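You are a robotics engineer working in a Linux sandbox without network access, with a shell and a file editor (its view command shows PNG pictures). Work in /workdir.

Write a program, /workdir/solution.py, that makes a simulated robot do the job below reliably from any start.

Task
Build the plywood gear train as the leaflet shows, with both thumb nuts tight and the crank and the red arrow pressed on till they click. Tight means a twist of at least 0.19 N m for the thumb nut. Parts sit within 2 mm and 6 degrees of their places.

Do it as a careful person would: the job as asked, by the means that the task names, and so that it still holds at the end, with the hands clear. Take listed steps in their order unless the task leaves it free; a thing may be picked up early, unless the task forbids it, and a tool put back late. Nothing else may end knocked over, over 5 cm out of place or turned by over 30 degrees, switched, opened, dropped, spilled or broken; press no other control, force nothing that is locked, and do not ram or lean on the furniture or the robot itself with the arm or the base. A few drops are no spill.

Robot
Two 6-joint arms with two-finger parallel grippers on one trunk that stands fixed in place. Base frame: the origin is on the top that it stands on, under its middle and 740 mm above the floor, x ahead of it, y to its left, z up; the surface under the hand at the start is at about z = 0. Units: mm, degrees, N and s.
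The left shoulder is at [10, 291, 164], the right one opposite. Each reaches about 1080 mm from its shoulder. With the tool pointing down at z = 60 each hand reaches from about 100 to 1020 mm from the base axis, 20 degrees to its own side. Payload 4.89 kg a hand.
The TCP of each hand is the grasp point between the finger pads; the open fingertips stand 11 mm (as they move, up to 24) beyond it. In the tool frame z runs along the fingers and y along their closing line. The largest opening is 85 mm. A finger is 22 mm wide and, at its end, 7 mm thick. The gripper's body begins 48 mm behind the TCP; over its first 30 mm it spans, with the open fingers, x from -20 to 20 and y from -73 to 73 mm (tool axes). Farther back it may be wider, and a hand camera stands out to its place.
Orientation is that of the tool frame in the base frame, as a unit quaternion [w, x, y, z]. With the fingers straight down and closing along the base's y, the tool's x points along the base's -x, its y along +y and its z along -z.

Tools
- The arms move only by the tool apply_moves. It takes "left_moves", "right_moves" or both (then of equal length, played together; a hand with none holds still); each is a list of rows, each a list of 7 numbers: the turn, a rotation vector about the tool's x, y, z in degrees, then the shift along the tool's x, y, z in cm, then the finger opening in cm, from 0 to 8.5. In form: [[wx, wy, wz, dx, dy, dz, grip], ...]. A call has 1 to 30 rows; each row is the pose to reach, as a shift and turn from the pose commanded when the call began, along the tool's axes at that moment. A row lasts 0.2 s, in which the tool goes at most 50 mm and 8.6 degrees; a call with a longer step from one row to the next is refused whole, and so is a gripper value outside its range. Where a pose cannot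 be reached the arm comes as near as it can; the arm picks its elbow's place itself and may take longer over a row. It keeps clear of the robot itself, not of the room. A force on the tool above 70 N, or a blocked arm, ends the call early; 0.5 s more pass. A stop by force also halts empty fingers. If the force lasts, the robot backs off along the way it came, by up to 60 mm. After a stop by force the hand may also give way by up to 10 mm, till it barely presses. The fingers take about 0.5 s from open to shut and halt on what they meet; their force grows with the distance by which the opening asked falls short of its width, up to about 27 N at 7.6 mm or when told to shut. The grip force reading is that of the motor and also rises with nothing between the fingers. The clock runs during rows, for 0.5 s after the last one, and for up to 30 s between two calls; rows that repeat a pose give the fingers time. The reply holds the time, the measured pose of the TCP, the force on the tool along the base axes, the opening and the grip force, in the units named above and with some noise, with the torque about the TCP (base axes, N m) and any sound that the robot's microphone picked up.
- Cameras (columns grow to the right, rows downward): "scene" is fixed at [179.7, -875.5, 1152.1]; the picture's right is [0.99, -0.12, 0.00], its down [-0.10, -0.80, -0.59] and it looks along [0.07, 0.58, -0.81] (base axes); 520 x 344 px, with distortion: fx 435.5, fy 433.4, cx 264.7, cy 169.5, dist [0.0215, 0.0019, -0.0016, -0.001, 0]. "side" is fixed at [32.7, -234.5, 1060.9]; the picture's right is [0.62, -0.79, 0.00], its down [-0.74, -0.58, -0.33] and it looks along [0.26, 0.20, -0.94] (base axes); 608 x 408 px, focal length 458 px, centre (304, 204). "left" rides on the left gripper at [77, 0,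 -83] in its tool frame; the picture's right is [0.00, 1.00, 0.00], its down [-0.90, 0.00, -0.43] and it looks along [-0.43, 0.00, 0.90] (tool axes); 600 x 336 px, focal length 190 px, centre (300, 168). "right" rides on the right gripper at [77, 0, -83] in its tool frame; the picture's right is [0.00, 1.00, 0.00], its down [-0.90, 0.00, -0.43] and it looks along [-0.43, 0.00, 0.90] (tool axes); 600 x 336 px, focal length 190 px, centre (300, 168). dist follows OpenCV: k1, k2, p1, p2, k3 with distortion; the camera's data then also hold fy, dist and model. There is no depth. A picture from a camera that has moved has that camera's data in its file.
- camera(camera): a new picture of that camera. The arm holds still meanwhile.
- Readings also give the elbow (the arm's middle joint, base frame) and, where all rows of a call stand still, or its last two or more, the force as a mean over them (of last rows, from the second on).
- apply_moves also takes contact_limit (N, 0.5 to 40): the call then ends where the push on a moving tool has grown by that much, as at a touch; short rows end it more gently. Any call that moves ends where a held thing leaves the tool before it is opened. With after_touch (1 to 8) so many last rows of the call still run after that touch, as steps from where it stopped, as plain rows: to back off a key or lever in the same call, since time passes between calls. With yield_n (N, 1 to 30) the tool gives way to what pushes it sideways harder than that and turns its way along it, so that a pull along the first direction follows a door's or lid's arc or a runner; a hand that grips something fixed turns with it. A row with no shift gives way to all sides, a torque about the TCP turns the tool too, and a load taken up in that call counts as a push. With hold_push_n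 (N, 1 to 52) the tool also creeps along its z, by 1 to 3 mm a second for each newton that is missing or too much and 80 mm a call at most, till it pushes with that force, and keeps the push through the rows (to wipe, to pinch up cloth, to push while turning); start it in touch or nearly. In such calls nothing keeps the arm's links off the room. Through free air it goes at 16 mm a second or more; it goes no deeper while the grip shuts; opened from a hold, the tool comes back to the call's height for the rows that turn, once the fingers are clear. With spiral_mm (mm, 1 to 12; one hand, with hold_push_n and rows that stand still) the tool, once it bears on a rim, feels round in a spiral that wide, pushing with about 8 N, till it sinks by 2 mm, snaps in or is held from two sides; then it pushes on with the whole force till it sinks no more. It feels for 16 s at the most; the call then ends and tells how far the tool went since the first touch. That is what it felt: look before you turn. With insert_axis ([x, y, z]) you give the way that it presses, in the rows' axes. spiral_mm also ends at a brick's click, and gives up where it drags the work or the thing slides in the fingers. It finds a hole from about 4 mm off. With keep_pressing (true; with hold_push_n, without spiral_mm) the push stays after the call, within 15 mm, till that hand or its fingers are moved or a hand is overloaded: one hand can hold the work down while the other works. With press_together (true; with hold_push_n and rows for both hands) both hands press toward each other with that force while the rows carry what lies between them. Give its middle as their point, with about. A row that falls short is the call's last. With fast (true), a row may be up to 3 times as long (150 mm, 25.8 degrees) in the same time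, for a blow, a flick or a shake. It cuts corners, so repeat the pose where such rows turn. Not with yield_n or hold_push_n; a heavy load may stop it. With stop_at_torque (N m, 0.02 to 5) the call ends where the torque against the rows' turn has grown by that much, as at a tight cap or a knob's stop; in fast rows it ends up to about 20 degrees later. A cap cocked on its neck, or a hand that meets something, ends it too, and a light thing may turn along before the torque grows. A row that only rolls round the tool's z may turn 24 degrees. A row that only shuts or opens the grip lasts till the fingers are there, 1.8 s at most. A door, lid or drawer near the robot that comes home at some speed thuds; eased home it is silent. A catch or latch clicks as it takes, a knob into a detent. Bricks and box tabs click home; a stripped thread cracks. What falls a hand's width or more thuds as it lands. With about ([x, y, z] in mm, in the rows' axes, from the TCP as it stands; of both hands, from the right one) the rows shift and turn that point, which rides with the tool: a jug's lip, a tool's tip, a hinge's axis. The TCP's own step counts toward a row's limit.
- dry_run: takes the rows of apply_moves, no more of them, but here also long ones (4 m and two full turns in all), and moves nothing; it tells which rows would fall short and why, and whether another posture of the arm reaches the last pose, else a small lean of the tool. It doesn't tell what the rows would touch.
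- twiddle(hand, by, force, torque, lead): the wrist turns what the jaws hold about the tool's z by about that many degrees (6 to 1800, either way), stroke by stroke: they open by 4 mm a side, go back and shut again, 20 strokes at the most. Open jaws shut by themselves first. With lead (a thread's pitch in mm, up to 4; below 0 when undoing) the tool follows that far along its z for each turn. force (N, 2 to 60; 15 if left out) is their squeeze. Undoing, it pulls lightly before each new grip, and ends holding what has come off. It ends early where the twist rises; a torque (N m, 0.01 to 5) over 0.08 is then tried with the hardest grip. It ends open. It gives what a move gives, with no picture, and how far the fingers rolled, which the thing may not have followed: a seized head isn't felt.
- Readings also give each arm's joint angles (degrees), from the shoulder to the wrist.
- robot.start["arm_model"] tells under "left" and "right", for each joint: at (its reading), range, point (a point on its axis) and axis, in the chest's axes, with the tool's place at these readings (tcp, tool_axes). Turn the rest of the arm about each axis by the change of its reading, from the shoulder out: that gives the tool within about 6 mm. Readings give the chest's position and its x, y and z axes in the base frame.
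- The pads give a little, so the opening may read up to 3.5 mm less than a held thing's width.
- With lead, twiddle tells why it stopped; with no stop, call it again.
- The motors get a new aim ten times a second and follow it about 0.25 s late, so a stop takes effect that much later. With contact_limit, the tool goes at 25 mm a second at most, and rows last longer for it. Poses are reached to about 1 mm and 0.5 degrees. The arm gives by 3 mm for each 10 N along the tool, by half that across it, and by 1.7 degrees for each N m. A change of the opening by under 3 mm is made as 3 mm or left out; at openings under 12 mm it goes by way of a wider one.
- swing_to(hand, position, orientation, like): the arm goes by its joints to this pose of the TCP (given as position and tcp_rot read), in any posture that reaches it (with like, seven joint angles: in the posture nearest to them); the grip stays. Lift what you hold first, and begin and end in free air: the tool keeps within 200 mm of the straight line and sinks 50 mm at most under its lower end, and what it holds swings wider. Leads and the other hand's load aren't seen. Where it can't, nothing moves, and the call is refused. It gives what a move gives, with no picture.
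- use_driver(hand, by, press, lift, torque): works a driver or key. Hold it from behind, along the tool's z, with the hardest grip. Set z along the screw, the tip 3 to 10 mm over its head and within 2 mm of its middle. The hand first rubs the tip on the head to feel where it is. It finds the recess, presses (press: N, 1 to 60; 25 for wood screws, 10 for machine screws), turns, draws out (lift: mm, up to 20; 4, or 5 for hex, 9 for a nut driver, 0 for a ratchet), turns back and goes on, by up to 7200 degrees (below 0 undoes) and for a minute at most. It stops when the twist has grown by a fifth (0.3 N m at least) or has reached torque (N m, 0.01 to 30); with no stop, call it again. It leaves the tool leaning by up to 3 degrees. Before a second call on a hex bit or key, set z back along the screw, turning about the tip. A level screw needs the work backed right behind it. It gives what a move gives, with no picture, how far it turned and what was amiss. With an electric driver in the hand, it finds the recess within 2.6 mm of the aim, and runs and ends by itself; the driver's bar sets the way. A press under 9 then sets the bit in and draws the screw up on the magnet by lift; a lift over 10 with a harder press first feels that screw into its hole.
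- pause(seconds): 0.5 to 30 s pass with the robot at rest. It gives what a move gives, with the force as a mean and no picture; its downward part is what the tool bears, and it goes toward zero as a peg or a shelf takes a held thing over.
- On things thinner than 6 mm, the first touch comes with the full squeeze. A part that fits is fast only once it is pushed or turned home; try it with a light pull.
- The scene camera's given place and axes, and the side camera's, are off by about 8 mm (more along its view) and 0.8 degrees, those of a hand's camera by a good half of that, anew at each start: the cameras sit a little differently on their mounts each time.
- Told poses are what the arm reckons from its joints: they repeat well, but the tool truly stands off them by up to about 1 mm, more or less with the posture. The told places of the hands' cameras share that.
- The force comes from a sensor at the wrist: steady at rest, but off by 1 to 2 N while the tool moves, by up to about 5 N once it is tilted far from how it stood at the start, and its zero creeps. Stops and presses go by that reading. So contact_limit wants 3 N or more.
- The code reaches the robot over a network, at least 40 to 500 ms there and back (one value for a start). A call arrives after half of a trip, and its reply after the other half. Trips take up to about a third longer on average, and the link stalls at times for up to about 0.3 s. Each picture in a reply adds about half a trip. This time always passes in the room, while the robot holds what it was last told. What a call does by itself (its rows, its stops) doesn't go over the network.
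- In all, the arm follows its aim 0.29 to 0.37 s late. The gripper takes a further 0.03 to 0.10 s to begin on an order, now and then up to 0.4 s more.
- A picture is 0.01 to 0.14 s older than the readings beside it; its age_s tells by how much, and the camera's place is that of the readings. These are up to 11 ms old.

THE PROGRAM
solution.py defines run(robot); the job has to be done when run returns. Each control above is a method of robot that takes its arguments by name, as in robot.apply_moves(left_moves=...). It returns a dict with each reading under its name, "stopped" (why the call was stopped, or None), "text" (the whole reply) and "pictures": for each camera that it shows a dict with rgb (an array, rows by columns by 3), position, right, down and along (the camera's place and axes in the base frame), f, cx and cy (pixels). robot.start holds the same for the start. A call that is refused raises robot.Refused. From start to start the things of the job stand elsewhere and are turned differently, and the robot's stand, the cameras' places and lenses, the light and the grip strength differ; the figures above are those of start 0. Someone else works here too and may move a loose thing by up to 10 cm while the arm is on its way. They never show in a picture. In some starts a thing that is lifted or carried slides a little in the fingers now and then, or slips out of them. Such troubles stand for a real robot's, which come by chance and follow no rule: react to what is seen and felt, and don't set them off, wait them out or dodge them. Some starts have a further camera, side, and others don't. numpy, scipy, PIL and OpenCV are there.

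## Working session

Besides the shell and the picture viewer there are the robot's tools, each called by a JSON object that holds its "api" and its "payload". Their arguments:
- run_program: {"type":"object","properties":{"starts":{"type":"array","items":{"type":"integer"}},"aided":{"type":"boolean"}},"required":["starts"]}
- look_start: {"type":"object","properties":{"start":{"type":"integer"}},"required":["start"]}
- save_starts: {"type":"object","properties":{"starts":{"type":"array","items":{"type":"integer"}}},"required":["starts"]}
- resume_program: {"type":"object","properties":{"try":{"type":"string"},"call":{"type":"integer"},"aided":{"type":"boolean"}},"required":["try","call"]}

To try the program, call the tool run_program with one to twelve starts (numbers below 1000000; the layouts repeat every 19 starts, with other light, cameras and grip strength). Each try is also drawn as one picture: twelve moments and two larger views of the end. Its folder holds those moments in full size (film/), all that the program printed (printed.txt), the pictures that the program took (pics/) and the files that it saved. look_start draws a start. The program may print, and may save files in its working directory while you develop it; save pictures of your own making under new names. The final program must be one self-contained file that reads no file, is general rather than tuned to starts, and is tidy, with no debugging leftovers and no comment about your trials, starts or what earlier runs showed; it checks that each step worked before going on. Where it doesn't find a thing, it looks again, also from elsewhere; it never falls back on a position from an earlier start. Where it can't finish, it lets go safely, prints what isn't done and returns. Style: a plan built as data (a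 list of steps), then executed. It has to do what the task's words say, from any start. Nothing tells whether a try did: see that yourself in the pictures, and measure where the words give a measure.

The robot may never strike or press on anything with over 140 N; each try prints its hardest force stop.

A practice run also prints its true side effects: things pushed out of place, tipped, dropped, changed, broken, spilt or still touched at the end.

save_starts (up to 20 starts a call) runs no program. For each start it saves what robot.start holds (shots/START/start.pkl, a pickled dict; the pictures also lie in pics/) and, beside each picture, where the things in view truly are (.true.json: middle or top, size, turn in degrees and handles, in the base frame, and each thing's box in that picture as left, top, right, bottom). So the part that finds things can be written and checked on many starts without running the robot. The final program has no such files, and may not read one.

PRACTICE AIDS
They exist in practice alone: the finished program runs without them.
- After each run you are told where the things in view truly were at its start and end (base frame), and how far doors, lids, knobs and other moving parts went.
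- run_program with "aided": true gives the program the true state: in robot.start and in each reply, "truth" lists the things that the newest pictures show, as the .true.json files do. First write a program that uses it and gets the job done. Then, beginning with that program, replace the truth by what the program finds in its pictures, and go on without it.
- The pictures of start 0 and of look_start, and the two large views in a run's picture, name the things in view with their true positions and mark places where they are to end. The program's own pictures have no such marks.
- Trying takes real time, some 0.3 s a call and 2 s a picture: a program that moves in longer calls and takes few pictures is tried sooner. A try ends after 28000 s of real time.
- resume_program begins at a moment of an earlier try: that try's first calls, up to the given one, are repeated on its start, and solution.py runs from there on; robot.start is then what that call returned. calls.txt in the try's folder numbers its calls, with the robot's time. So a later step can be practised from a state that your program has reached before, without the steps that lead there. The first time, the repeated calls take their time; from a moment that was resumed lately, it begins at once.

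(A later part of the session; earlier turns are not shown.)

View /workdir/v/a.png

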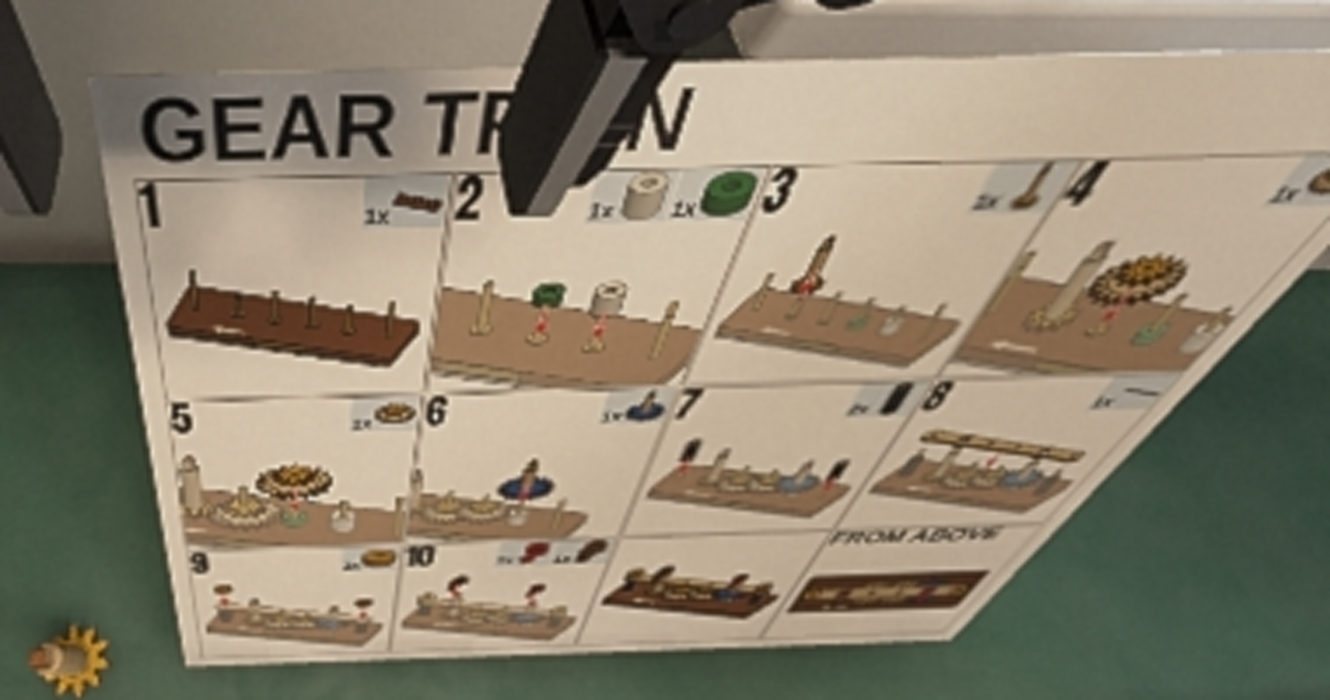

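View /workdir/v/b.png

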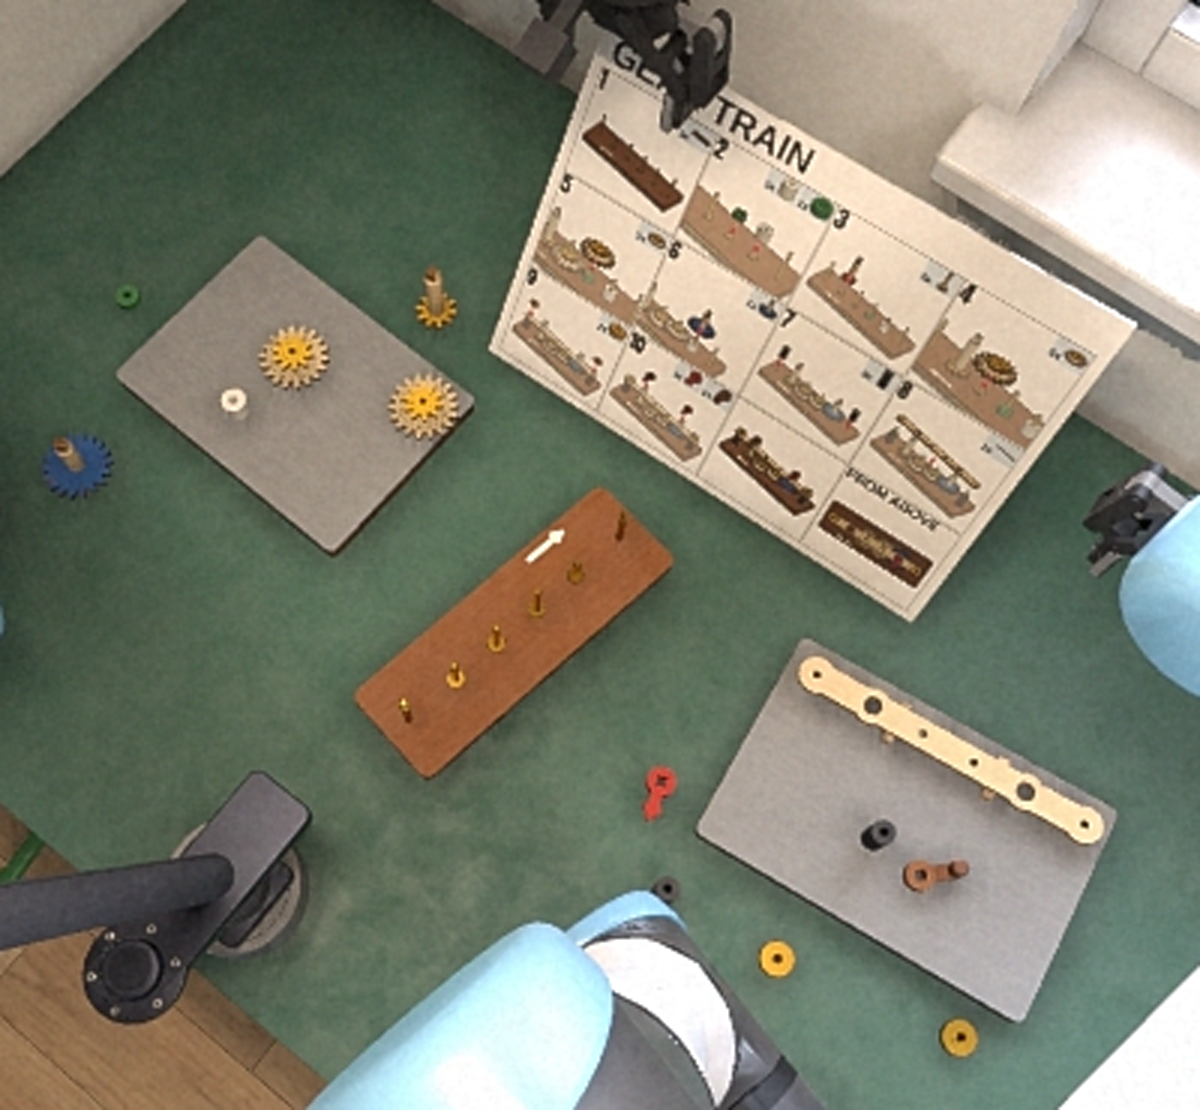

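View /workdir/runs/002_start5/pics/000_side.png

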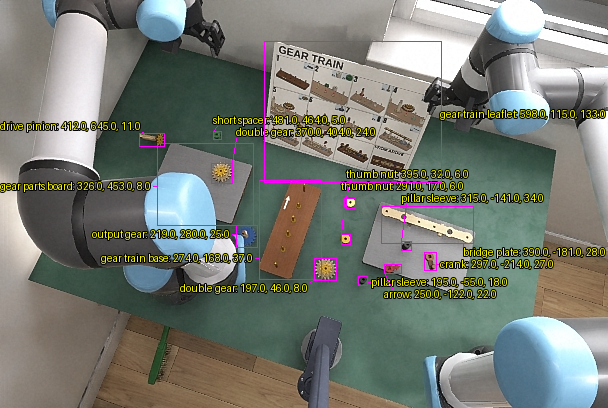

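```bash
cd /workdir; python3 - <<'E'
import cv2,numpy as np
ims=[cv2.resize(cv2.imread(f'shots/{s}/pics/000_side.png'),(608,408)) for s in range(1,10)]
cv2.imwrite('v/a.png',np.vstack([np.hstack(ims[i*3:i*3+3]) for i in range(3)]))
import pickle
for s in range(19):
    st=pickle.load(open(f'shots/{s}/start.pkl','rb'))
    print(s,[(c,p['rgb'].shape[:2],round(p['f']),np.round(p['position']).tolist() if c in('scene','side') else '', p.get('dist') is not None) for c,p in st['pictures'].items()])
E
```

```text
0 [('scene', (344, 520), 436, [180.0, -876.0, 1152.0], True), ('right', (336, 600), 190, '', False), ('left', (336, 600), 190, '', False), ('side', (408, 608), 458, [33.0, -234.0, 1061.0], False)]
1 [('scene', (344, 520), 392, [288.0, -800.0, 675.0], True), ('right', (336, 600), 190, '', False), ('left', (336, 600), 190, '', False), ('side', (408, 608), 560, [-304.0, -1308.0, 1057.0], False)]
2 [('scene', (344, 520), 468, [379.0, -1008.0, 924.0], True), ('right', (336, 600), 190, '', False), ('left', (336, 600), 190, '', False), ('side', (408, 608), 464, [-19.0, -803.0, 440.0], False)]
3 [('scene', (344, 520), 458, [322.0, -888.0, 1034.0], True), ('right', (336, 600), 190, '', False), ('left', (336, 600), 190, '', False), ('side', (408, 608), 414, [26.0, -51.0, 1075.0], False)]
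4 [('scene', (344, 520), 449, [19.0, 77.0, 1105.0], True), ('right', (336, 600), 190, '', False), ('left', (336, 600), 190, '', False), ('side', (408, 608), 505, [166.0, -680.0, 1201.0], False)]
5 [('scene', (344, 520), 445, [231.0, -653.0, 690.0], True), ('right', (336, 600), 190, '', False), ('left', (336, 600), 190, '', False), ('side', (408, 608), 419, [19.0, 50.0, 1128.0], False)]
6 [('scene', (344, 520), 468, [530.0, -1170.0, 1476.0], True), ('right', (336, 600), 190, '', False), ('left', (336, 600), 190, '', False), ('side', (408, 608), 528, [2.0, -50.0, 1108.0], False)]
7 [('scene', (344, 520), 255, [-99.0, 8.0, 830.0], True), ('right', (336, 600), 190, '', False), ('left', (336, 600), 190, '', False), ('side', (408, 608), 476, [-258.0, 489.0, 925.0], False)]
8 [('scene', (344, 520), 468, [560.0, -1156.0, 802.0], True), ('right', (336, 600), 190, '', False), ('left', (336, 600), 190, '', False), ('side', (408, 608), 560, [-296.0, -1038.0, 802.0], False)]
9 [('scene', (344, 520), 372, [432.0, -756.0, 672.0], True), ('right', (336, 600), 190, '', False), ('left', (336, 600), 190, '', False), ('side', (408, 608), 413, [57.0, 114.0, 1117.0], False)]
10 [('scene', (344, 520), 468, [103.0, -705.0, 715.0], True), ('right', (336, 600), 190, '', False), ('left', (336, 600), 190, '', False), ('side', (408, 608), 560, [502.0, -1301.0, 1157.0], False)]
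11 [('scene', (344, 520), 432, [398.0, -696.0, 788.0], True), ('right', (336, 600), 190, '', False), ('left', (336, 600), 190, '', False), ('side', (408, 608), 459, [-82.0, -31.0, 1103.0], False)]
12 [('scene', (344, 520), 468, [-260.0, -935.0, 959.0], True), ('right', (336, 600), 190, '', False), ('left', (336, 600), 190, '', False), ('side', (408, 608), 485, [487.0, -828.0, 1228.0], False)]
13 [('scene', (344, 520), 468, [508.0, -1041.0, 821.0], True), ('right', (336, 600), 190, '', False), ('left', (336, 600), 190, '', False), ('side', (408, 608), 511, [-52.0, 131.0, 1089.0], False)]
14 [('scene', (344, 520), 434, [260.0, -898.0, 664.0], True), ('right', (336, 600), 190, '', False), ('left', (336, 600), 190, '', False), ('side', (408, 608), 560, [-325.0, -1427.0, 1033.0], False)]
15 [('scene', (344, 520), 468, [-382.0, -715.0, 930.0], True), ('right', (336, 600), 190, '', False), ('left', (336, 600), 190, '', False), ('side', (408, 608), 560, [-683.0, -1637.0, 1062.0], False)]
16 [('scene', (344, 520), 462, [6.0, -758.0, 668.0], True), ('right', (336, 600), 190, '', False), ('left', (336, 600), 190, '', False), ('side', (408, 608), 560, [381.0, -1434.0, 1052.0], False)]
17 [('scene', (344, 520), 347, [393.0, -801.0, 648.0], True), ('right', (336, 600), 190, '', False), ('left', (336, 600), 190, '', False), ('side', (408, 608), 560, [-610.0, -1168.0, 1018.0], False)]
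18 [('scene', (344, 520), 414, [297.0, -882.0, 790.0], True), ('right', (336, 600), 190, '', False), ('left', (336, 600), 190, '', False), ('side', (408, 608), 350, [25.0, 125.0, 1063.0], False)]
```

View /workdir/v/a.png

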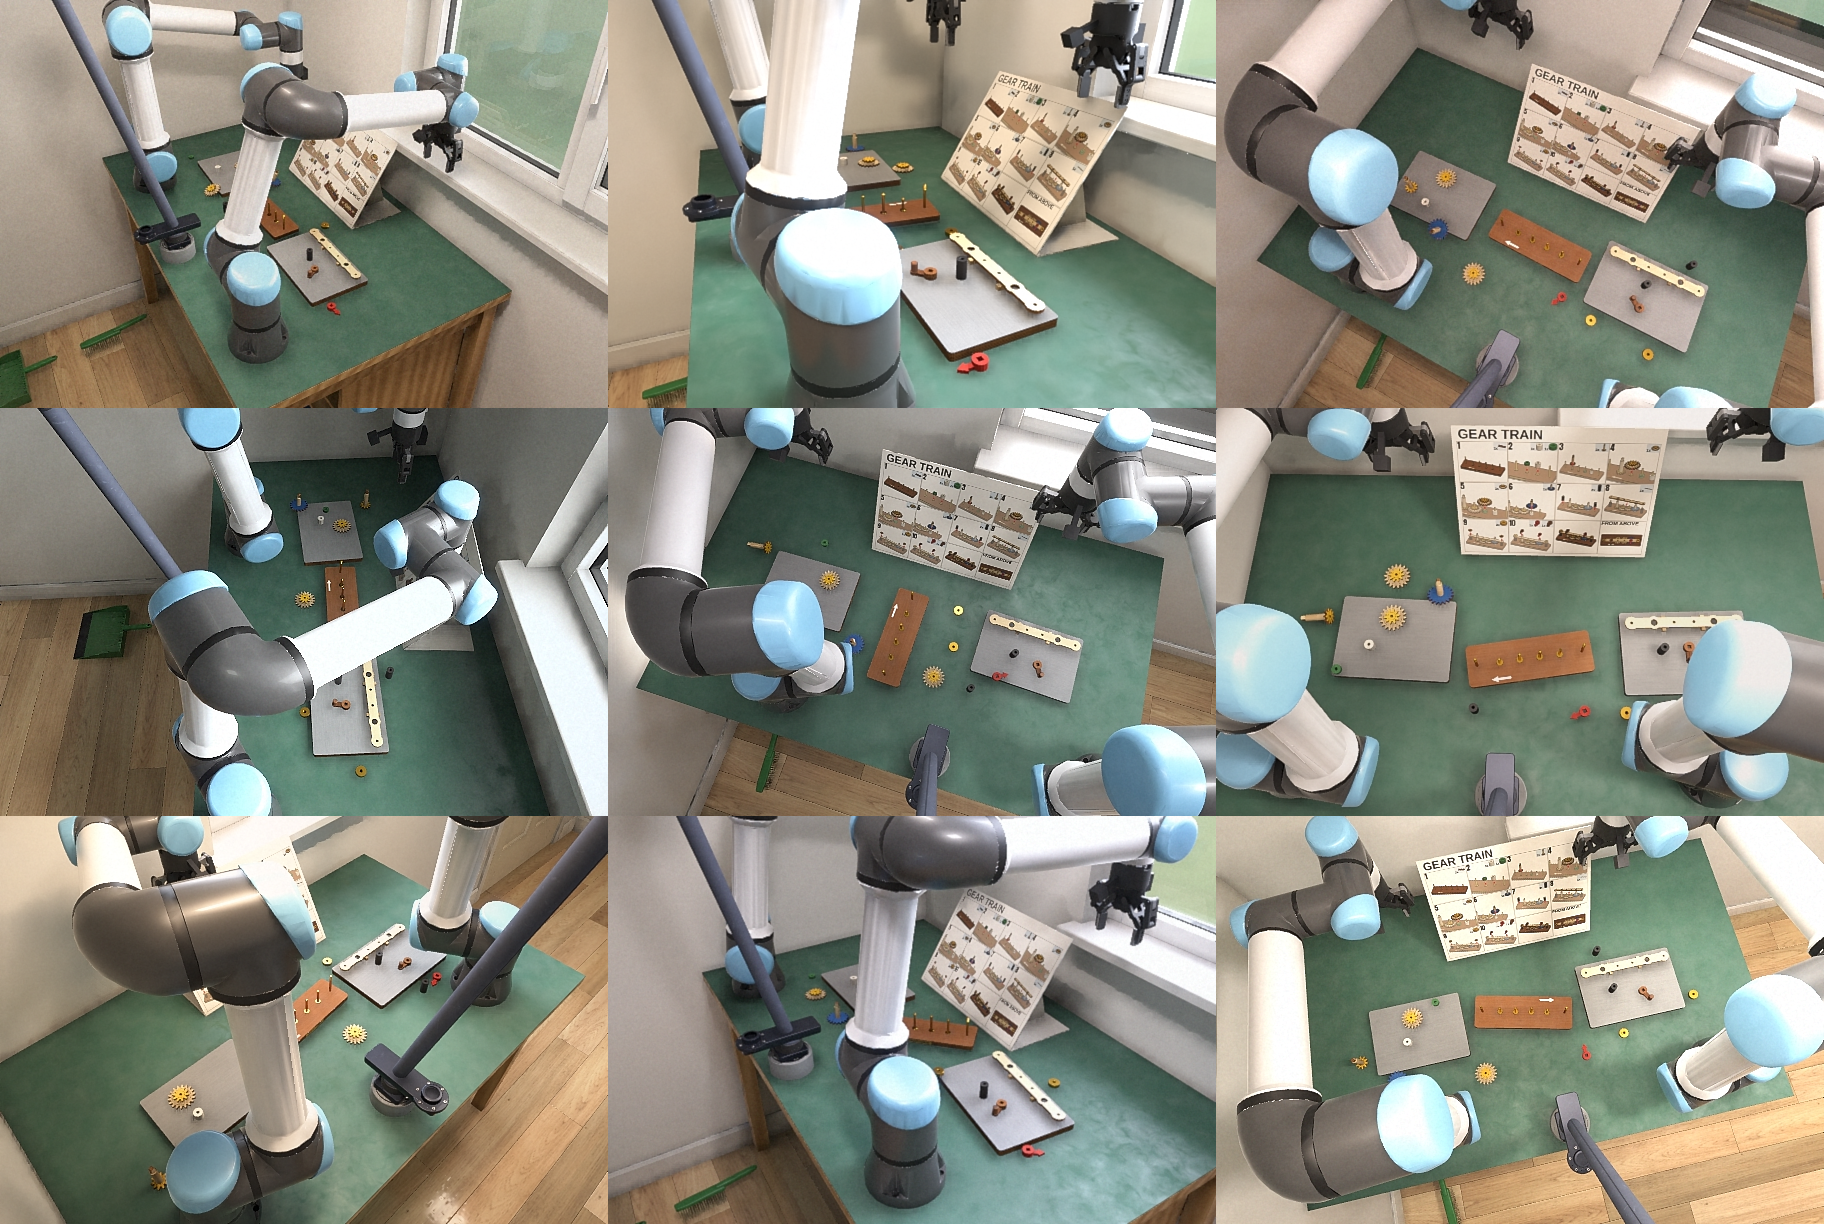

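```bash
cd /workdir; cat > dev/ex_base.py <<'E'
import numpy as np, time, pickle, math
from scipy.spatial.transform import Rotation as Rot
def quat_R(q): return Rot.from_quat([q[1],q[2],q[3],q[0]]).as_matrix()
def Rz(a): return Rot.from_euler('z',a,degrees=True).as_matrix()
def Ry(a): return Rot.from_euler('y',a,degrees=True).as_matrix()
def Rx(a): return Rot.from_euler('x',a,degrees=True).as_matrix()
DOWN=np.diag([-1.,1,-1])
def down(yaw,pitch=0): return Rz(yaw)@DOWN@Ry(pitch)
class Bot:
    def __init__(s,robot):
        s.r=robot; s.last=robot.start; s.cmd={}; s.grip={}; s.shots=[]
        for h in('left','right'):
            s.cmd[h]=s.pose(h); s.grip[h]=min(85,s.last[h+'_width'])
    def pose(s,h): return np.array(s.last[h+'_position'],float),quat_R(s.last[h+'_tcp_rot'])
    def go(s,h,p=None,R=None,grip=None,step=45,dstep=8,hold=0,**kw):
        p0,R0=s.cmd[h]; p=p0 if p is None else np.array(p,float); R=R0 if R is None else R
        if grip is not None: s.grip[h]=grip
        w=Rot.from_matrix(R0.T@R).as_rotvec(degrees=True); d=R0.T@(p-p0)
        n=max(1,int(np.ceil(max(np.linalg.norm(w)/dstep,np.linalg.norm(d)/step))))
        if n+hold>30:
            pm=(p0+p)/2; Rm=R0@Rot.from_rotvec(w/2,degrees=True).as_matrix()
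            s.go(h,pm,Rm,None,step,dstep,0,**kw); return s.go(h,p,R,None,step,dstep,hold,**kw)
        rows=[list(map(float,np.r_[w*min(1,k/n),d*min(1,k/n)/10,s.grip[h]/10])) for k in range(1,n+1+hold)]
        t=time.time(); s.last=s.r.apply_moves(**{h+'_moves':rows},**kw)
        s.cmd[h]=(p,R)
        pm,Rm=s.pose(h)
        print('go',h,np.round(p,1),'n',n,'err',np.round(pm-p,1),np.round(Rot.from_matrix(R.T@Rm).as_rotvec(degrees=True),2),'F',s.last[h+'_force'],'w',s.last[h+'_width'],'st',s.last['stopped'],'clk',s.last['clock'],'rt %.1f'%(time.time()-t),list(s.last.get('pictures',{})),s.last[h+'_joint angles'])
        if s.last['stopped'] or np.linalg.norm(pm-p)>5: print(s.last['text']); s.cmd[h]=(pm,Rm)
        return s.last
    def shot(s,h,tag=''):
        t=time.time(); r=s.r.camera(camera=h)
        p=dict(r['pictures'][h]); p['tag']=tag; p['cam']=h
        if h in s.cmd: p['tcp']=s.pose(h); p['width']=s.last[h+'_width']; p['joints']=s.last[h+'_joint angles']
        p['truth']=r.get('truth')
        s.shots.append(p); print('shot',len(s.shots)-1,tag,'rt %.1f'%(time.time()-t))
        return r
    def save(s): pickle.dump(s.shots,open('shots.pkl','wb'))
E
cat dev/ex_base.py > solution.py; cat >> solution.py <<'E'
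def run(robot):
    b=Bot(robot)
    print(dir(robot))
    b.go('left',[420,200,330])
    print(b.last['text']); print(b.last.keys())
    r=b.shot('left'); print(r['text']); print(r.keys())
    b.go('left',[400,480,300])
    n=np.array([-0.891,0,0.454]); up=np.array([0.454,0,0.891])
    R=down(0,0)
    # look along -n: tool z tilted so that the camera axis meets the sheet squarely
    R=Rz(0)@Ry(-37)@DOWN
    print(R@np.array([-.43,0,.9]))
    b.go('right',[380,-300,300],R)
    for v in (215,125,60):
        for y in ((-220,-120,-20,80) if v!=125 else (80,-20,-120,-220)):
            tgt=np.array([480,y,0])+up*v
            cam=tgt+n*150
            p=cam-R@np.array([77,0,-83])
            p[2]=max(p[2],125)
            b.go('right',p,R,hold=1); b.shot('right','leaf')
    b.save()
    print(robot.dry_run(right_moves=[[0,0,0,0,0,-5,8.5],[0,0,0,60,0,-5,8.5]]))
E
```

```text
(no output)
```

{"api": "run_program", "payload": {"starts": [0], "aided": true}}

```text
start 0: the program ran to its end; ended at 29 s after 29 calls; force stops 0; side effects: none; picture: runs/003_start0/film.png
truly, at the start (base frame, mm): gear train base middle [287.0, -39.0, 37.0], turned 170.0 degrees; drive pinion middle [475.0, 195.0, 34.0], turned 13.0 degrees; double gear middle [359.0, 255.0, 24.0], turned -25.0 degrees; double gear middle [391.0, 140.0, 24.0], turned 80.0 degrees; output gear middle [177.0, 340.0, 25.0], turned -135.0 degrees; short spacer middle [320.0, 415.0, 5.0], turned 49.0 degrees; tall spacer middle [295.0, 263.0, 25.0], turned -92.0 degrees; pillar sleeve middle [192.0, -252.0, 18.0], turned -161.0 degrees; pillar sleeve middle [319.0, -353.0, 34.0], turned 39.0 degrees; bridge plate middle [409.0, -360.0, 28.0], turned -83.0 degrees; thumb nut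 middle [204.0, -346.0, 6.0], turned -174.0 degrees; thumb nut middle [240.0, -482.0, 6.0], turned 131.0 degrees; crank middle [325.0, -403.0, 27.0], turned 46.0 degrees; arrow middle [248.0, -205.0, 6.0], turned 107.0 degrees; gear train leaflet middle [576.0, -71.0, 133.0], turned -88.0 degrees; bridge parts board middle [347.0, -367.0, 13.0], turned -83.0 degrees
truly, at the end (base frame, mm): gear train base middle [287.0, -39.0, 37.0], turned 170.0 degrees; drive pinion middle [475.0, 195.0, 34.0], turned 13.0 degrees; double gear middle [359.0, 255.0, 24.0], turned -25.0 degrees; double gear middle [391.0, 140.0, 24.0], turned 80.0 degrees; output gear middle [177.0, 340.0, 25.0], turned -135.0 degrees; short spacer middle [320.0, 415.0, 5.0], turned 49.0 degrees; tall spacer middle [295.0, 263.0, 25.0], turned -92.0 degrees; pillar sleeve middle [192.0, -252.0, 18.0], turned -161.0 degrees; pillar sleeve middle [319.0, -353.0, 34.0], turned 39.0 degrees; bridge plate middle [409.0, -360.0, 28.0], turned -83.0 degrees; thumb nut middle [204.0, -346.0, 6.0], turned -174.0 degrees; thumb nut middle [240.0, -482.0, 6.0], turned 131.0 degrees; crank middle [325.0, -403.0, 27.0], turned 46.0 degrees; arrow middle [248.0, -205.0, 6.0], turned 107.0 degrees; gear train leaflet middle [576.0, -71.0, 133.0], turned -88.0 degrees; gear parts board middle [340.0, 239.0, 8.0], turned -92.0 degrees
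 short by 303.0 mm and 0.0 degrees; no clear posture reaches the last pose from here)", 'right hand would fall short': "row 2 (row 2: the arm would meet the robot's body; short by 303.0 mm and 0.0 degrees; no clear posture reaches the last pose from here)", 'truth': [{'name': 'gear train base', 'centre': [287.0, -39.0, 37.0], 'size': [266.0, 90.0, 74.0], 'yaw': 170.0, 'tilt': 0, 'foot_top_z': [0.0, 74.0]}, {'name': 'drive pinion', 'centre': [475.0, 195.0, 34.0], 'size': [35.0, 34.0, 69.0], 'yaw': 13.0, 'tilt': 0, 'foot_top_z': [0.0, 69.0]}, {'name': 'double gear', 'centre': [359.0, 255.0, 24.0], 'size': [59.0, 59.0, 15.0], 'yaw': -25.0, 'tilt': 0, 'foot_top_z': [16.0, 31.0]}, {'name': 'double gear', 'centre': [391.0, 140.0, 24.0], 'size': [59.0, 59.0, 15.0], 'yaw': 80.0, 'tilt': 0, 'foot_top_z': [16.0, 31.0]}, {'name': 'output gear', 'centre': [177.0, 340.0, 25.0], 'size': [59.0, 59.0, 51.0], 'yaw': -135.0, 'tilt': 0, 'foot_top_z': [0.0, 51.0]}, {'name': 'short spacer', 'centre': [320.0, 415.0, 5.0], 'size': [20.0, 20.0, 9.0], 'yaw': 49.0, 'tilt': 0, 'foot_top_z': [0.0, 9.0]}, {'name': 'tall spacer', 'centre': [295.0, 263.0, 25.0], 'size': [20.0, 20.0, 18.0], 'yaw': -92.0, 'tilt': 0, 'foot_top_z': [16.0, 34.0]}, {'name': 'pillar sleeve', 'centre': [192.0, -252.0, 18.0], 'size': [18.0, 18.0, 36.0], 'yaw': -161.0, 'tilt': 0, 'foot_top_z': [0.0, 36.0]}, {'name': 'pillar sleeve', 'centre': [319.0, -353.0, 34.0], 'size': [18.0, 18.0, 36.0], 'yaw': 39.0, 'tilt': 0, 'foot_top_z': [16.0, 52.0]}, {'name': 'bridge plate', 'centre': [409.0, -360.0, 28.0], 'size': [252.0, 28.0, 6.0], 'yaw': -83.0, 'tilt': 0, 'foot_top_z': [25.0, 31.0]}, {'name': 'thumb nut', 'centre': [204.0, -346.0, 6.0], 'size': [26.0, 26.0, 12.0], 'yaw': -174.0, 'tilt': 0, 'foot_top_z': [0.0, 12.0]}, {'name': 'thumb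 nut', 'centre': [240.0, -482.0, 6.0], 'size': [26.0, 26.0, 12.0], 'yaw': 131.0, 'tilt': 180, 'foot_top_z': [0.0, 12.0]}, {'name': 'crank', 'centre': [325.0, -403.0, 27.0], 'size': [22.0, 46.0, 22.0], 'yaw': 46.0, 'tilt': 0, 'foot_top_z': [16.0, 38.0]}, {'name': 'arrow', 'centre': [248.0, -205.0, 6.0], 'size': [22.0, 44.0, 12.0], 'yaw': 107.0, 'tilt': 180, 'foot_top_z': [0.0, 12.0]}, {'name': 'gear train leaflet', 'centre': [576.0, -71.0, 133.0], 'size': [420.0, 193.0, 265.0], 'yaw': -88.0, 'tilt': 0, 'foot_top_z': [0.0, 265.0]}, {'name': 'gear parts board', 'centre': [340.0, 239.0, 8.0], 'size': [250.0, 180.0, 16.0], 'yaw': -92.0, 'tilt': 0, 'foot_top_z': [0.0, 16.0]}], 'pictures': {}}
```

```bash
cd /workdir; ls runs/003_start0 runs/003_start0/*/ | head -80 | tr '\n' ' '; cut -c1-400 runs/003_start0/printed.txt | head -90; tail -1 runs/003_start0/printed.txt | cut -c1-900; head -5 runs/003_start0/calls.txt | cut -c1-300
```

```text
runs/003_start0: calls.txt film film.png pics printed.txt shots.pkl solution.py  runs/003_start0/film/: 00_0s.png 01_6s.png 02_6s.png 03_12s.png 04_12s.png 05_17s.png 06_17s.png 07_23s.png 08_23s.png 09_29s.png 10_29s.png 11_29s.png  runs/003_start0/pics/: 000_left.json 000_left.png 000_right.json 000_right.png 000_scene.json 000_scene.png 000_side.json 000_side.png 002_left.json 002_left.png 007_right.json 007_right.png 009_right.json 009_right.png 012_right.json 012_right.png 014_right.json 014_right.png 016_right.json 016_right.png 019_right.json 019_right.png 021_right.json 021_right.png 023_right.json 023_right.png 026_right.json 026_right.png 028_right.json 028_right.png 030_right.json 030_right.png 033_right.json 033_right.png ['Refused', '__class__', '__delattr__', '__dict__', '__dir__', '__doc__', '__eq__', '__firstlineno__', '__format__',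 '__ge__', '__getattr__', '__getattribute__', '__getstate__', '__gt__', '__hash__', '__init__', '__init_subclass__', '__le__', '__lt__', '__module__', '__ne__', '__new__', '__reduce__', '__reduce_ex__', '__repr__', '__setattr__', '__sizeof__', '__static_attributes__', '__str__', '__s
go left [420. 200. 330.] n 4 err [-0.2 -0.7 -0.7] [ 0.23 -0.23 -0.  ] F [-0.6, -0.5, -0.1] w 85.2 st None clk 1.6 rt 1.0 [] [13.0, -12.6, 0.0, 103.7, 91.3, 89.9, 12.8]
clock: 1.6
left_position: [419.8, 199.3, 329.3]
left_tcp_rot: [0.002, 0.002, 1.0, -0.002]
left_force: [-0.6, -0.5, -0.1]
left_wrist_torque: [0.07, -0.05, 0.0]
left_width: 85.2
left_finger_force: 0.1
left_joint angles: [13.0, -12.6, 0.0, 103.7, 91.3, 89.9, 12.8]
left_elbow: [-32.0, 433.9, 579.1]
right_position: [476.8, -388.9, 280.7]
right_tcp_rot: [0.0, -0.001, 1.0, -0.002]
right_force: [0.3, -0.2, -0.1]
right_wrist_torque: [0.03, 0.04, 0.0]
right_width: 85.2
right_finger_force: 0.1
right_joint angles: [-14.3, -12.5, 0.0, 110.8, 98.3, 90.1, -14.4]
right_elbow: [-26.9, -390.0, 579.0]
left joints allow a turn about the tool's z of: [180.0, -160.0]
chest position: [-0.1, 0.1, 164.0]
chest axes: [[1.0, 0.0001, 0.0], [-0.0001, 1.0, 0.0], [0.0, 0.0, 1.0]]
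dict_keys(['stopped', 'text', 'clock', 'left_position', 'left_tcp_rot', 'left_force', 'left_wrist_torque', 'left_width', 'left_finger_force', 'left_joint angles', 'left_elbow', 'right_position', 'right_tcp_rot', 'right_force', 'right_wrist_torque', 'right_width', 'right_finger_force', 'right_joint angles', 'right_elbow', "left joints allow a turn about the tool's z of", 'chest position', 'chest ax
shot 0  rt 0.5
taken
dict_keys(['stopped', 'text', 'taken', 'truth', 'pictures'])
go left [400. 480. 300.] n 7 err [-0.7 -0.1  0.1] [ 0.23 -0.    0.  ] F [-0.6, 0.3, 0.4] w 85.2 st None clk 4.1 rt 1.3 [] [-33.0, -24.2, 0.0, 115.6, 91.3, 89.8, -33.2]
[ 0.88504679  0.         -0.4599915 ]
go right [ 380. -300.  300.] n 5 err [ 0.1 -0.3 -0.1] [ 0.07 -0.09  0.22] F [0.2, 0.0, -0.1] w 85.2 st None clk 6.0 rt 1.1 [] [-4.7, -46.3, 0.0, 139.9, 130.7, 87.3, -3.5]
go right [ 555.4 -220.   239.7] n 5 err [ 0.1  0.  -0.1] [0.04 0.17 0.11] F [-0.5, 0.0, -0.6] w 85.2 st None clk 8.0 rt 1.4 [] [10.3, -3.8, 0.0, 127.0, 159.6, 96.3, 8.5]
shot 1 leaf rt 0.5
go right [ 555.4 -120.   239.7] n 3 err [ 0.1 -0.1 -0.1] [0.04 0.02 0.11] F [0.1, -0.7, 0.2] w 85.2 st None clk 9.9 rt 1.0 [] [23.7, 3.9, 0.0, 118.8, 157.2, 104.1, 19.6]
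shot 2 leaf rt 0.5
go right [555.4 -20.  239.7] n 3 err [ 0.1 -0.4  0.8] [0.04 0.02 0.11] F [0.4, -0.5, -0.4] w 85.2 st None clk 11.8 rt 1.0 [] [34.2, 12.4, 0.0, 108.0, 152.2, 109.8, 28.7]
shot 3 leaf rt 0.8
go right [555.4  80.  239.7] n 3 err [0.4 0.  0.2] [0.04 0.02 0.11] F [-0.2, -1.2, -0.6] w 85.2 st None clk 13.8 rt 1.0 [] [42.3, 21.7, 0.0, 94.7, 145.4, 114.0, 36.3]
shot 4 leaf rt 0.5
go right [514.5  80.  159.5] n 2 err [ 0.3 -0.4  0.6] [0.04 0.02 0.11] F [0.4, -0.2, -0.1] w 85.2 st None clk 15.5 rt 0.9 [] [45.1, 24.6, 0.0, 103.9, 156.5, 115.3, 38.9]
shot 5 leaf rt 0.5
go right [514.5 -20.  159.5] n 3 err [ 0.4 -0.5  0.6] [-0.04  0.02  0.25] F [-0.2, 0.2, -0.3] w 85.2 st None clk 17.4 rt 1.0 [] [36.9, 16.1, 0.0, 117.6, 164.7, 111.2, 31.2]
shot 6 leaf rt 0.6
go right [ 514.5 -120.   159.5] n 3 err [ 0.3 -0.3  0.7] [-0.04  0.02  0.25] F [0.1, 0.0, 0.1] w 85.2 st None clk 19.2 rt 1.0 [] [26.0, 8.1, 0.0, 129.0, 171.2, 105.3, 21.5]
shot 7 leaf rt 0.5
go right [ 514.5 -220.   159.5] n 3 err [-0.1 -0.2  0.6] [-0.04  0.02  0.25] F [-0.9, 0.0, -0.6] w 85.2 st None clk 21.2 rt 1.0 [] [11.5, 0.5, 0.0, 138.3, 175.3, 96.9, 9.5]
shot 8 leaf rt 0.5
go right [ 485. -220.  125.] n 2 err [ 0.2 -0.5  0.7] [0.04 0.02 0.11] F [-0.2, -1.0, 0.2] w 85.2 st None clk 22.9 rt 0.8 [] [12.6, 3.0, 0.0, 144.0, 183.3, 97.6, 10.3]
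shot 9 leaf rt 0.6
go right [ 485. -120.  125.] n 3 err [0.2 0.3 0.1] [0.04 0.02 0.11] F [0.2, -0.3, -0.2] w 85.2 st None clk 24.8 rt 0.9 [] [28.0, 10.4, 0.0, 134.0, 178.0, 106.5, 23.2]
shot 10 leaf rt 0.4
go right [485. -20. 125.] n 3 err [0.4 0.2 0.4] [0.04 0.02 0.11] F [0.2, -0.7, 1.1] w 85.2 st None clk 26.7 rt 1.0 [] [39.2, 18.0, 0.0, 121.9, 170.1, 112.4, 33.3]
shot 11 leaf rt 0.4
go right [485.  80. 125.] n 3 err [0.1 0.  0.6] [0.04 0.02 0.11] F [-0.6, -0.7, 0.0] w 85.2 st None clk 28.6 rt 0.9 [] [47.3, 26.0, 0.0, 108.1, 161.1, 116.3, 41.1]
shot 12 leaf rt 0.7
{'stopped': None, 'text': "right hand would fall short: row 2 (row 2: the arm would meet the robot's body; short by 303.0 mm and 0.0 degrees; no clear posture reaches the last pose from here)", 'right hand would fall short': "row 2 (row 2: the arm would meet the robot's body; short by 303.0 mm and 0.0 degrees; no clear posture reaches the last pose from here)", 'truth': [{'name': 'gear train base'
{'stopped': None, 'text': "right hand would fall short: row 2 (row 2: the arm would meet the robot's body; short by 303.0 mm and 0.0 degrees; no clear posture reaches the last pose from here)", 'right hand would fall short': "row 2 (row 2: the arm would meet the robot's body; short by 303.0 mm and 0.0 degrees; no clear posture reaches the last pose from here)", 'truth': [{'name': 'gear train base', 'centre': [287.0, -39.0, 37.0], 'size': [266.0, 90.0, 74.0], 'yaw': 170.0, 'tilt': 0, 'foot_top_z': [0.0, 74.0]}, {'name': 'drive pinion', 'centre': [475.0, 195.0, 34.0], 'size': [35.0, 34.0, 69.0], 'yaw': 13.0, 'tilt': 0, 'foot_top_z': [0.0, 69.0]}, {'name': 'double gear', 'centre': [359.0, 255.0, 24.0], 'size': [59.0, 59.0, 15.0], 'yaw': -25.0, 'tilt': 0, 'foot_top_z': [16.0, 31.0]}, {'name': 'double gear', 'centre': [391.0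, 140.0, 24.0], 'size': [59.0, 59.0, 15.0], 'yaw': 80.0, 'tilt': 0, '
1 1.6 s apply_moves
2 1.8 s camera
3 4.1 s apply_moves
4 6.0 s apply_moves
5 8.0 s apply_moves
```

```bash
cd /workdir; cat > dev/leaf.py <<'E'
import pickle,cv2,numpy as np
S=pickle.load(open('runs/003_start0/shots.pkl','rb'))[1:]
a=np.radians(2); ex=np.array([np.sin(a),-np.cos(a),0]); fw=np.array([np.cos(a),np.sin(a),0])
up=fw*0.454+np.array([0,0,0.891]); o=np.array([576,-71,0])-fw*95
def rect(p,u0,u1,v0,v1,k):
    U,V=np.meshgrid(np.arange(u0,u1,1/k),np.arange(v1,v0,-1/k))
    P=o+U[...,None]*ex+V[...,None]*up-p['position']
    z=P@p['along']; x=P@p['right']/z*p['f']+p['cx']; y=P@p['down']/z*p['f']+p['cy']
    return cv2.remap(p['rgb'][...,::-1].copy(),x.astype('f4'),y.astype('f4'),cv2.INTER_CUBIC)
rows=[]
for r,(ids,v) in enumerate((([3,2,1,0],215),([4,5,6,7],125),([11,10,9,8],45))):
    rows.append(np.hstack([rect(S[i],-205+c*102,-205+c*102+106,v-45,v+45,4.4) for c,i in enumerate(ids)]))
cv2.imwrite('v/a.png',np.vstack(rows))
E
python3 dev/leaf.py
```

```text
(no output)
```

View /workdir/v/a.png

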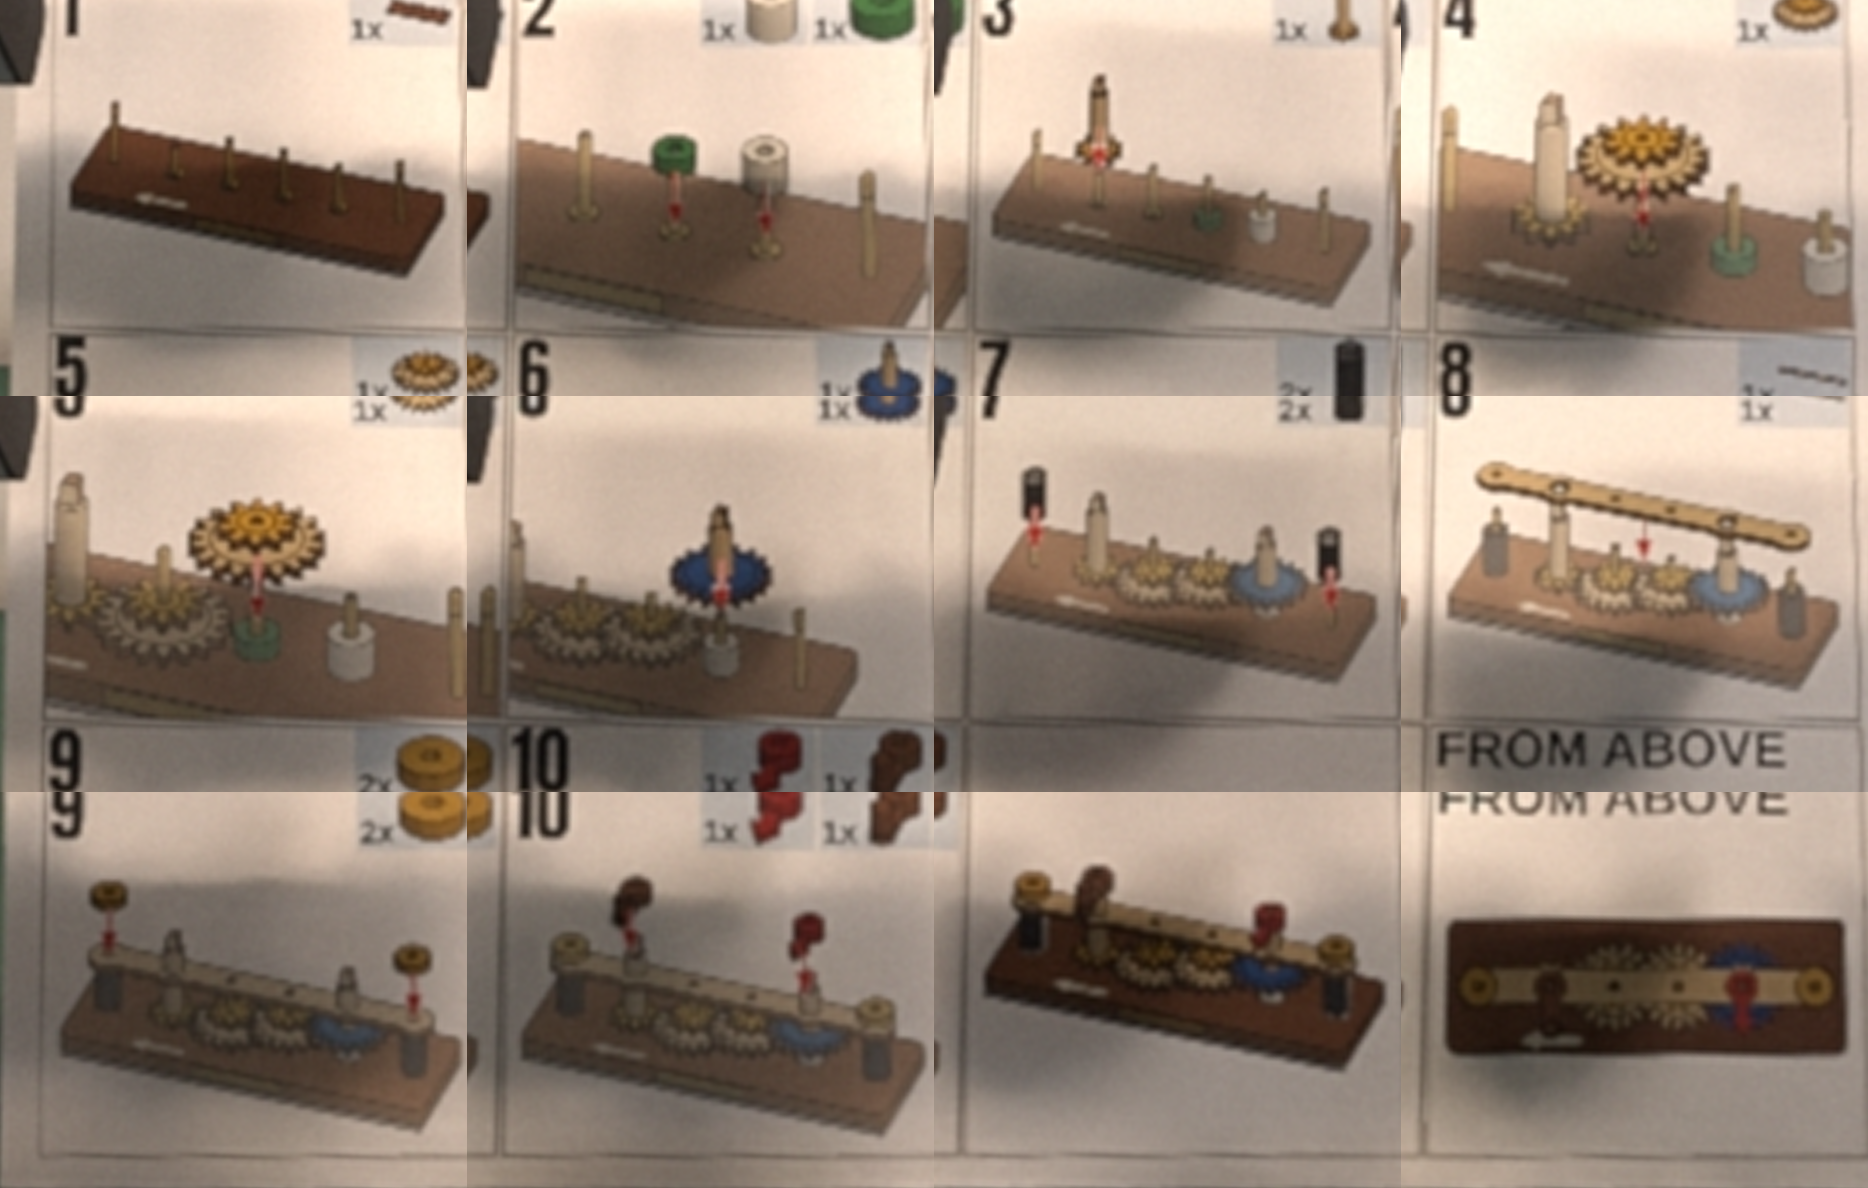

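```bash
cd /workdir; cat dev/ex_base.py > solution.py; cat >> solution.py <<'E'
CAM=np.array([77,0,-83.])
BASE={'left':np.array([60,420.]),'right':np.array([60,-420.])}
def run(robot):
    b=Bot(robot)
    things=[t for t in robot.start['truth']]
    park={'left':[330,520,330],'right':[330,-520,330]}
    for h in park:
        p=b.cmd[h][0].copy(); p[2]=340; b.go(h,p); b.go(h,park[h],down(0))
    def view(h,tgt,yaw,pitch,dist,tag,ray=(-0.33,0,0.944)):
        R=Rz(yaw)@Ry(-pitch)@DOWN
        p=np.array(tgt)-R@np.array(ray)*dist-R@CAM
        p0,R0=b.cmd[h]
        hi=max(130,p[2],p0[2])
        if np.linalg.norm(p-p0)>60 or tag!=b.tag:
            if p0[2]<hi-1: b.go(h,[p0[0],p0[1],hi])
            b.go(h,[p[0],p[1],hi],R)
        b.tag=tag
        b.go(h,p,R,hold=2); b.shot(h,tag)
    b.tag=''
    for h in('left','right'):
        sg=1 if h=='left' else -1
        for t in things:
            c=np.array(t['centre'],float); n=t['name']
            if 'board' in n or 'leaflet' in n: continue
            if n=='gear train base':
                a=np.radians(t['yaw']); e=np.array([np.cos(a),np.sin(a),0])
                for yaw in(-90,-45,0,45,90): view(h,[c[0],c[1],30],yaw-sg*30,0,170,n)
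                if h=='left':
                    for u in(-90,-30,30,90): view(h,np.r_[c[:2],45]+e*u,-70,30,90,n,(-.1,0,.995))
                continue
            if c[1]*sg<0 : continue
            if np.linalg.norm(c[:2]-BASE[h])<215: continue
            top=t['foot_top_z'][1]
            az=np.degrees(np.arctan2(*(c[:2]-BASE[h])[::-1]))
            if c[0]>440: continue
            view(h,[c[0],c[1],top],az+sg*60,0,112,n)
            view(h,[c[0],c[1],top],az-sg*60,-10,122,n,(0.1,0,.995))
            view(h,c,az-sg*100,35,max(75,t['size'][2]*1.6) if n!='bridge plate' else 130,n,(-.1,0,.995))
        p=b.cmd[h][0].copy(); p[2]=200; b.go(h,p,down(0)); b.go(h,park[h],down(0))
    b.save()
E
```

```text
(no output)
```

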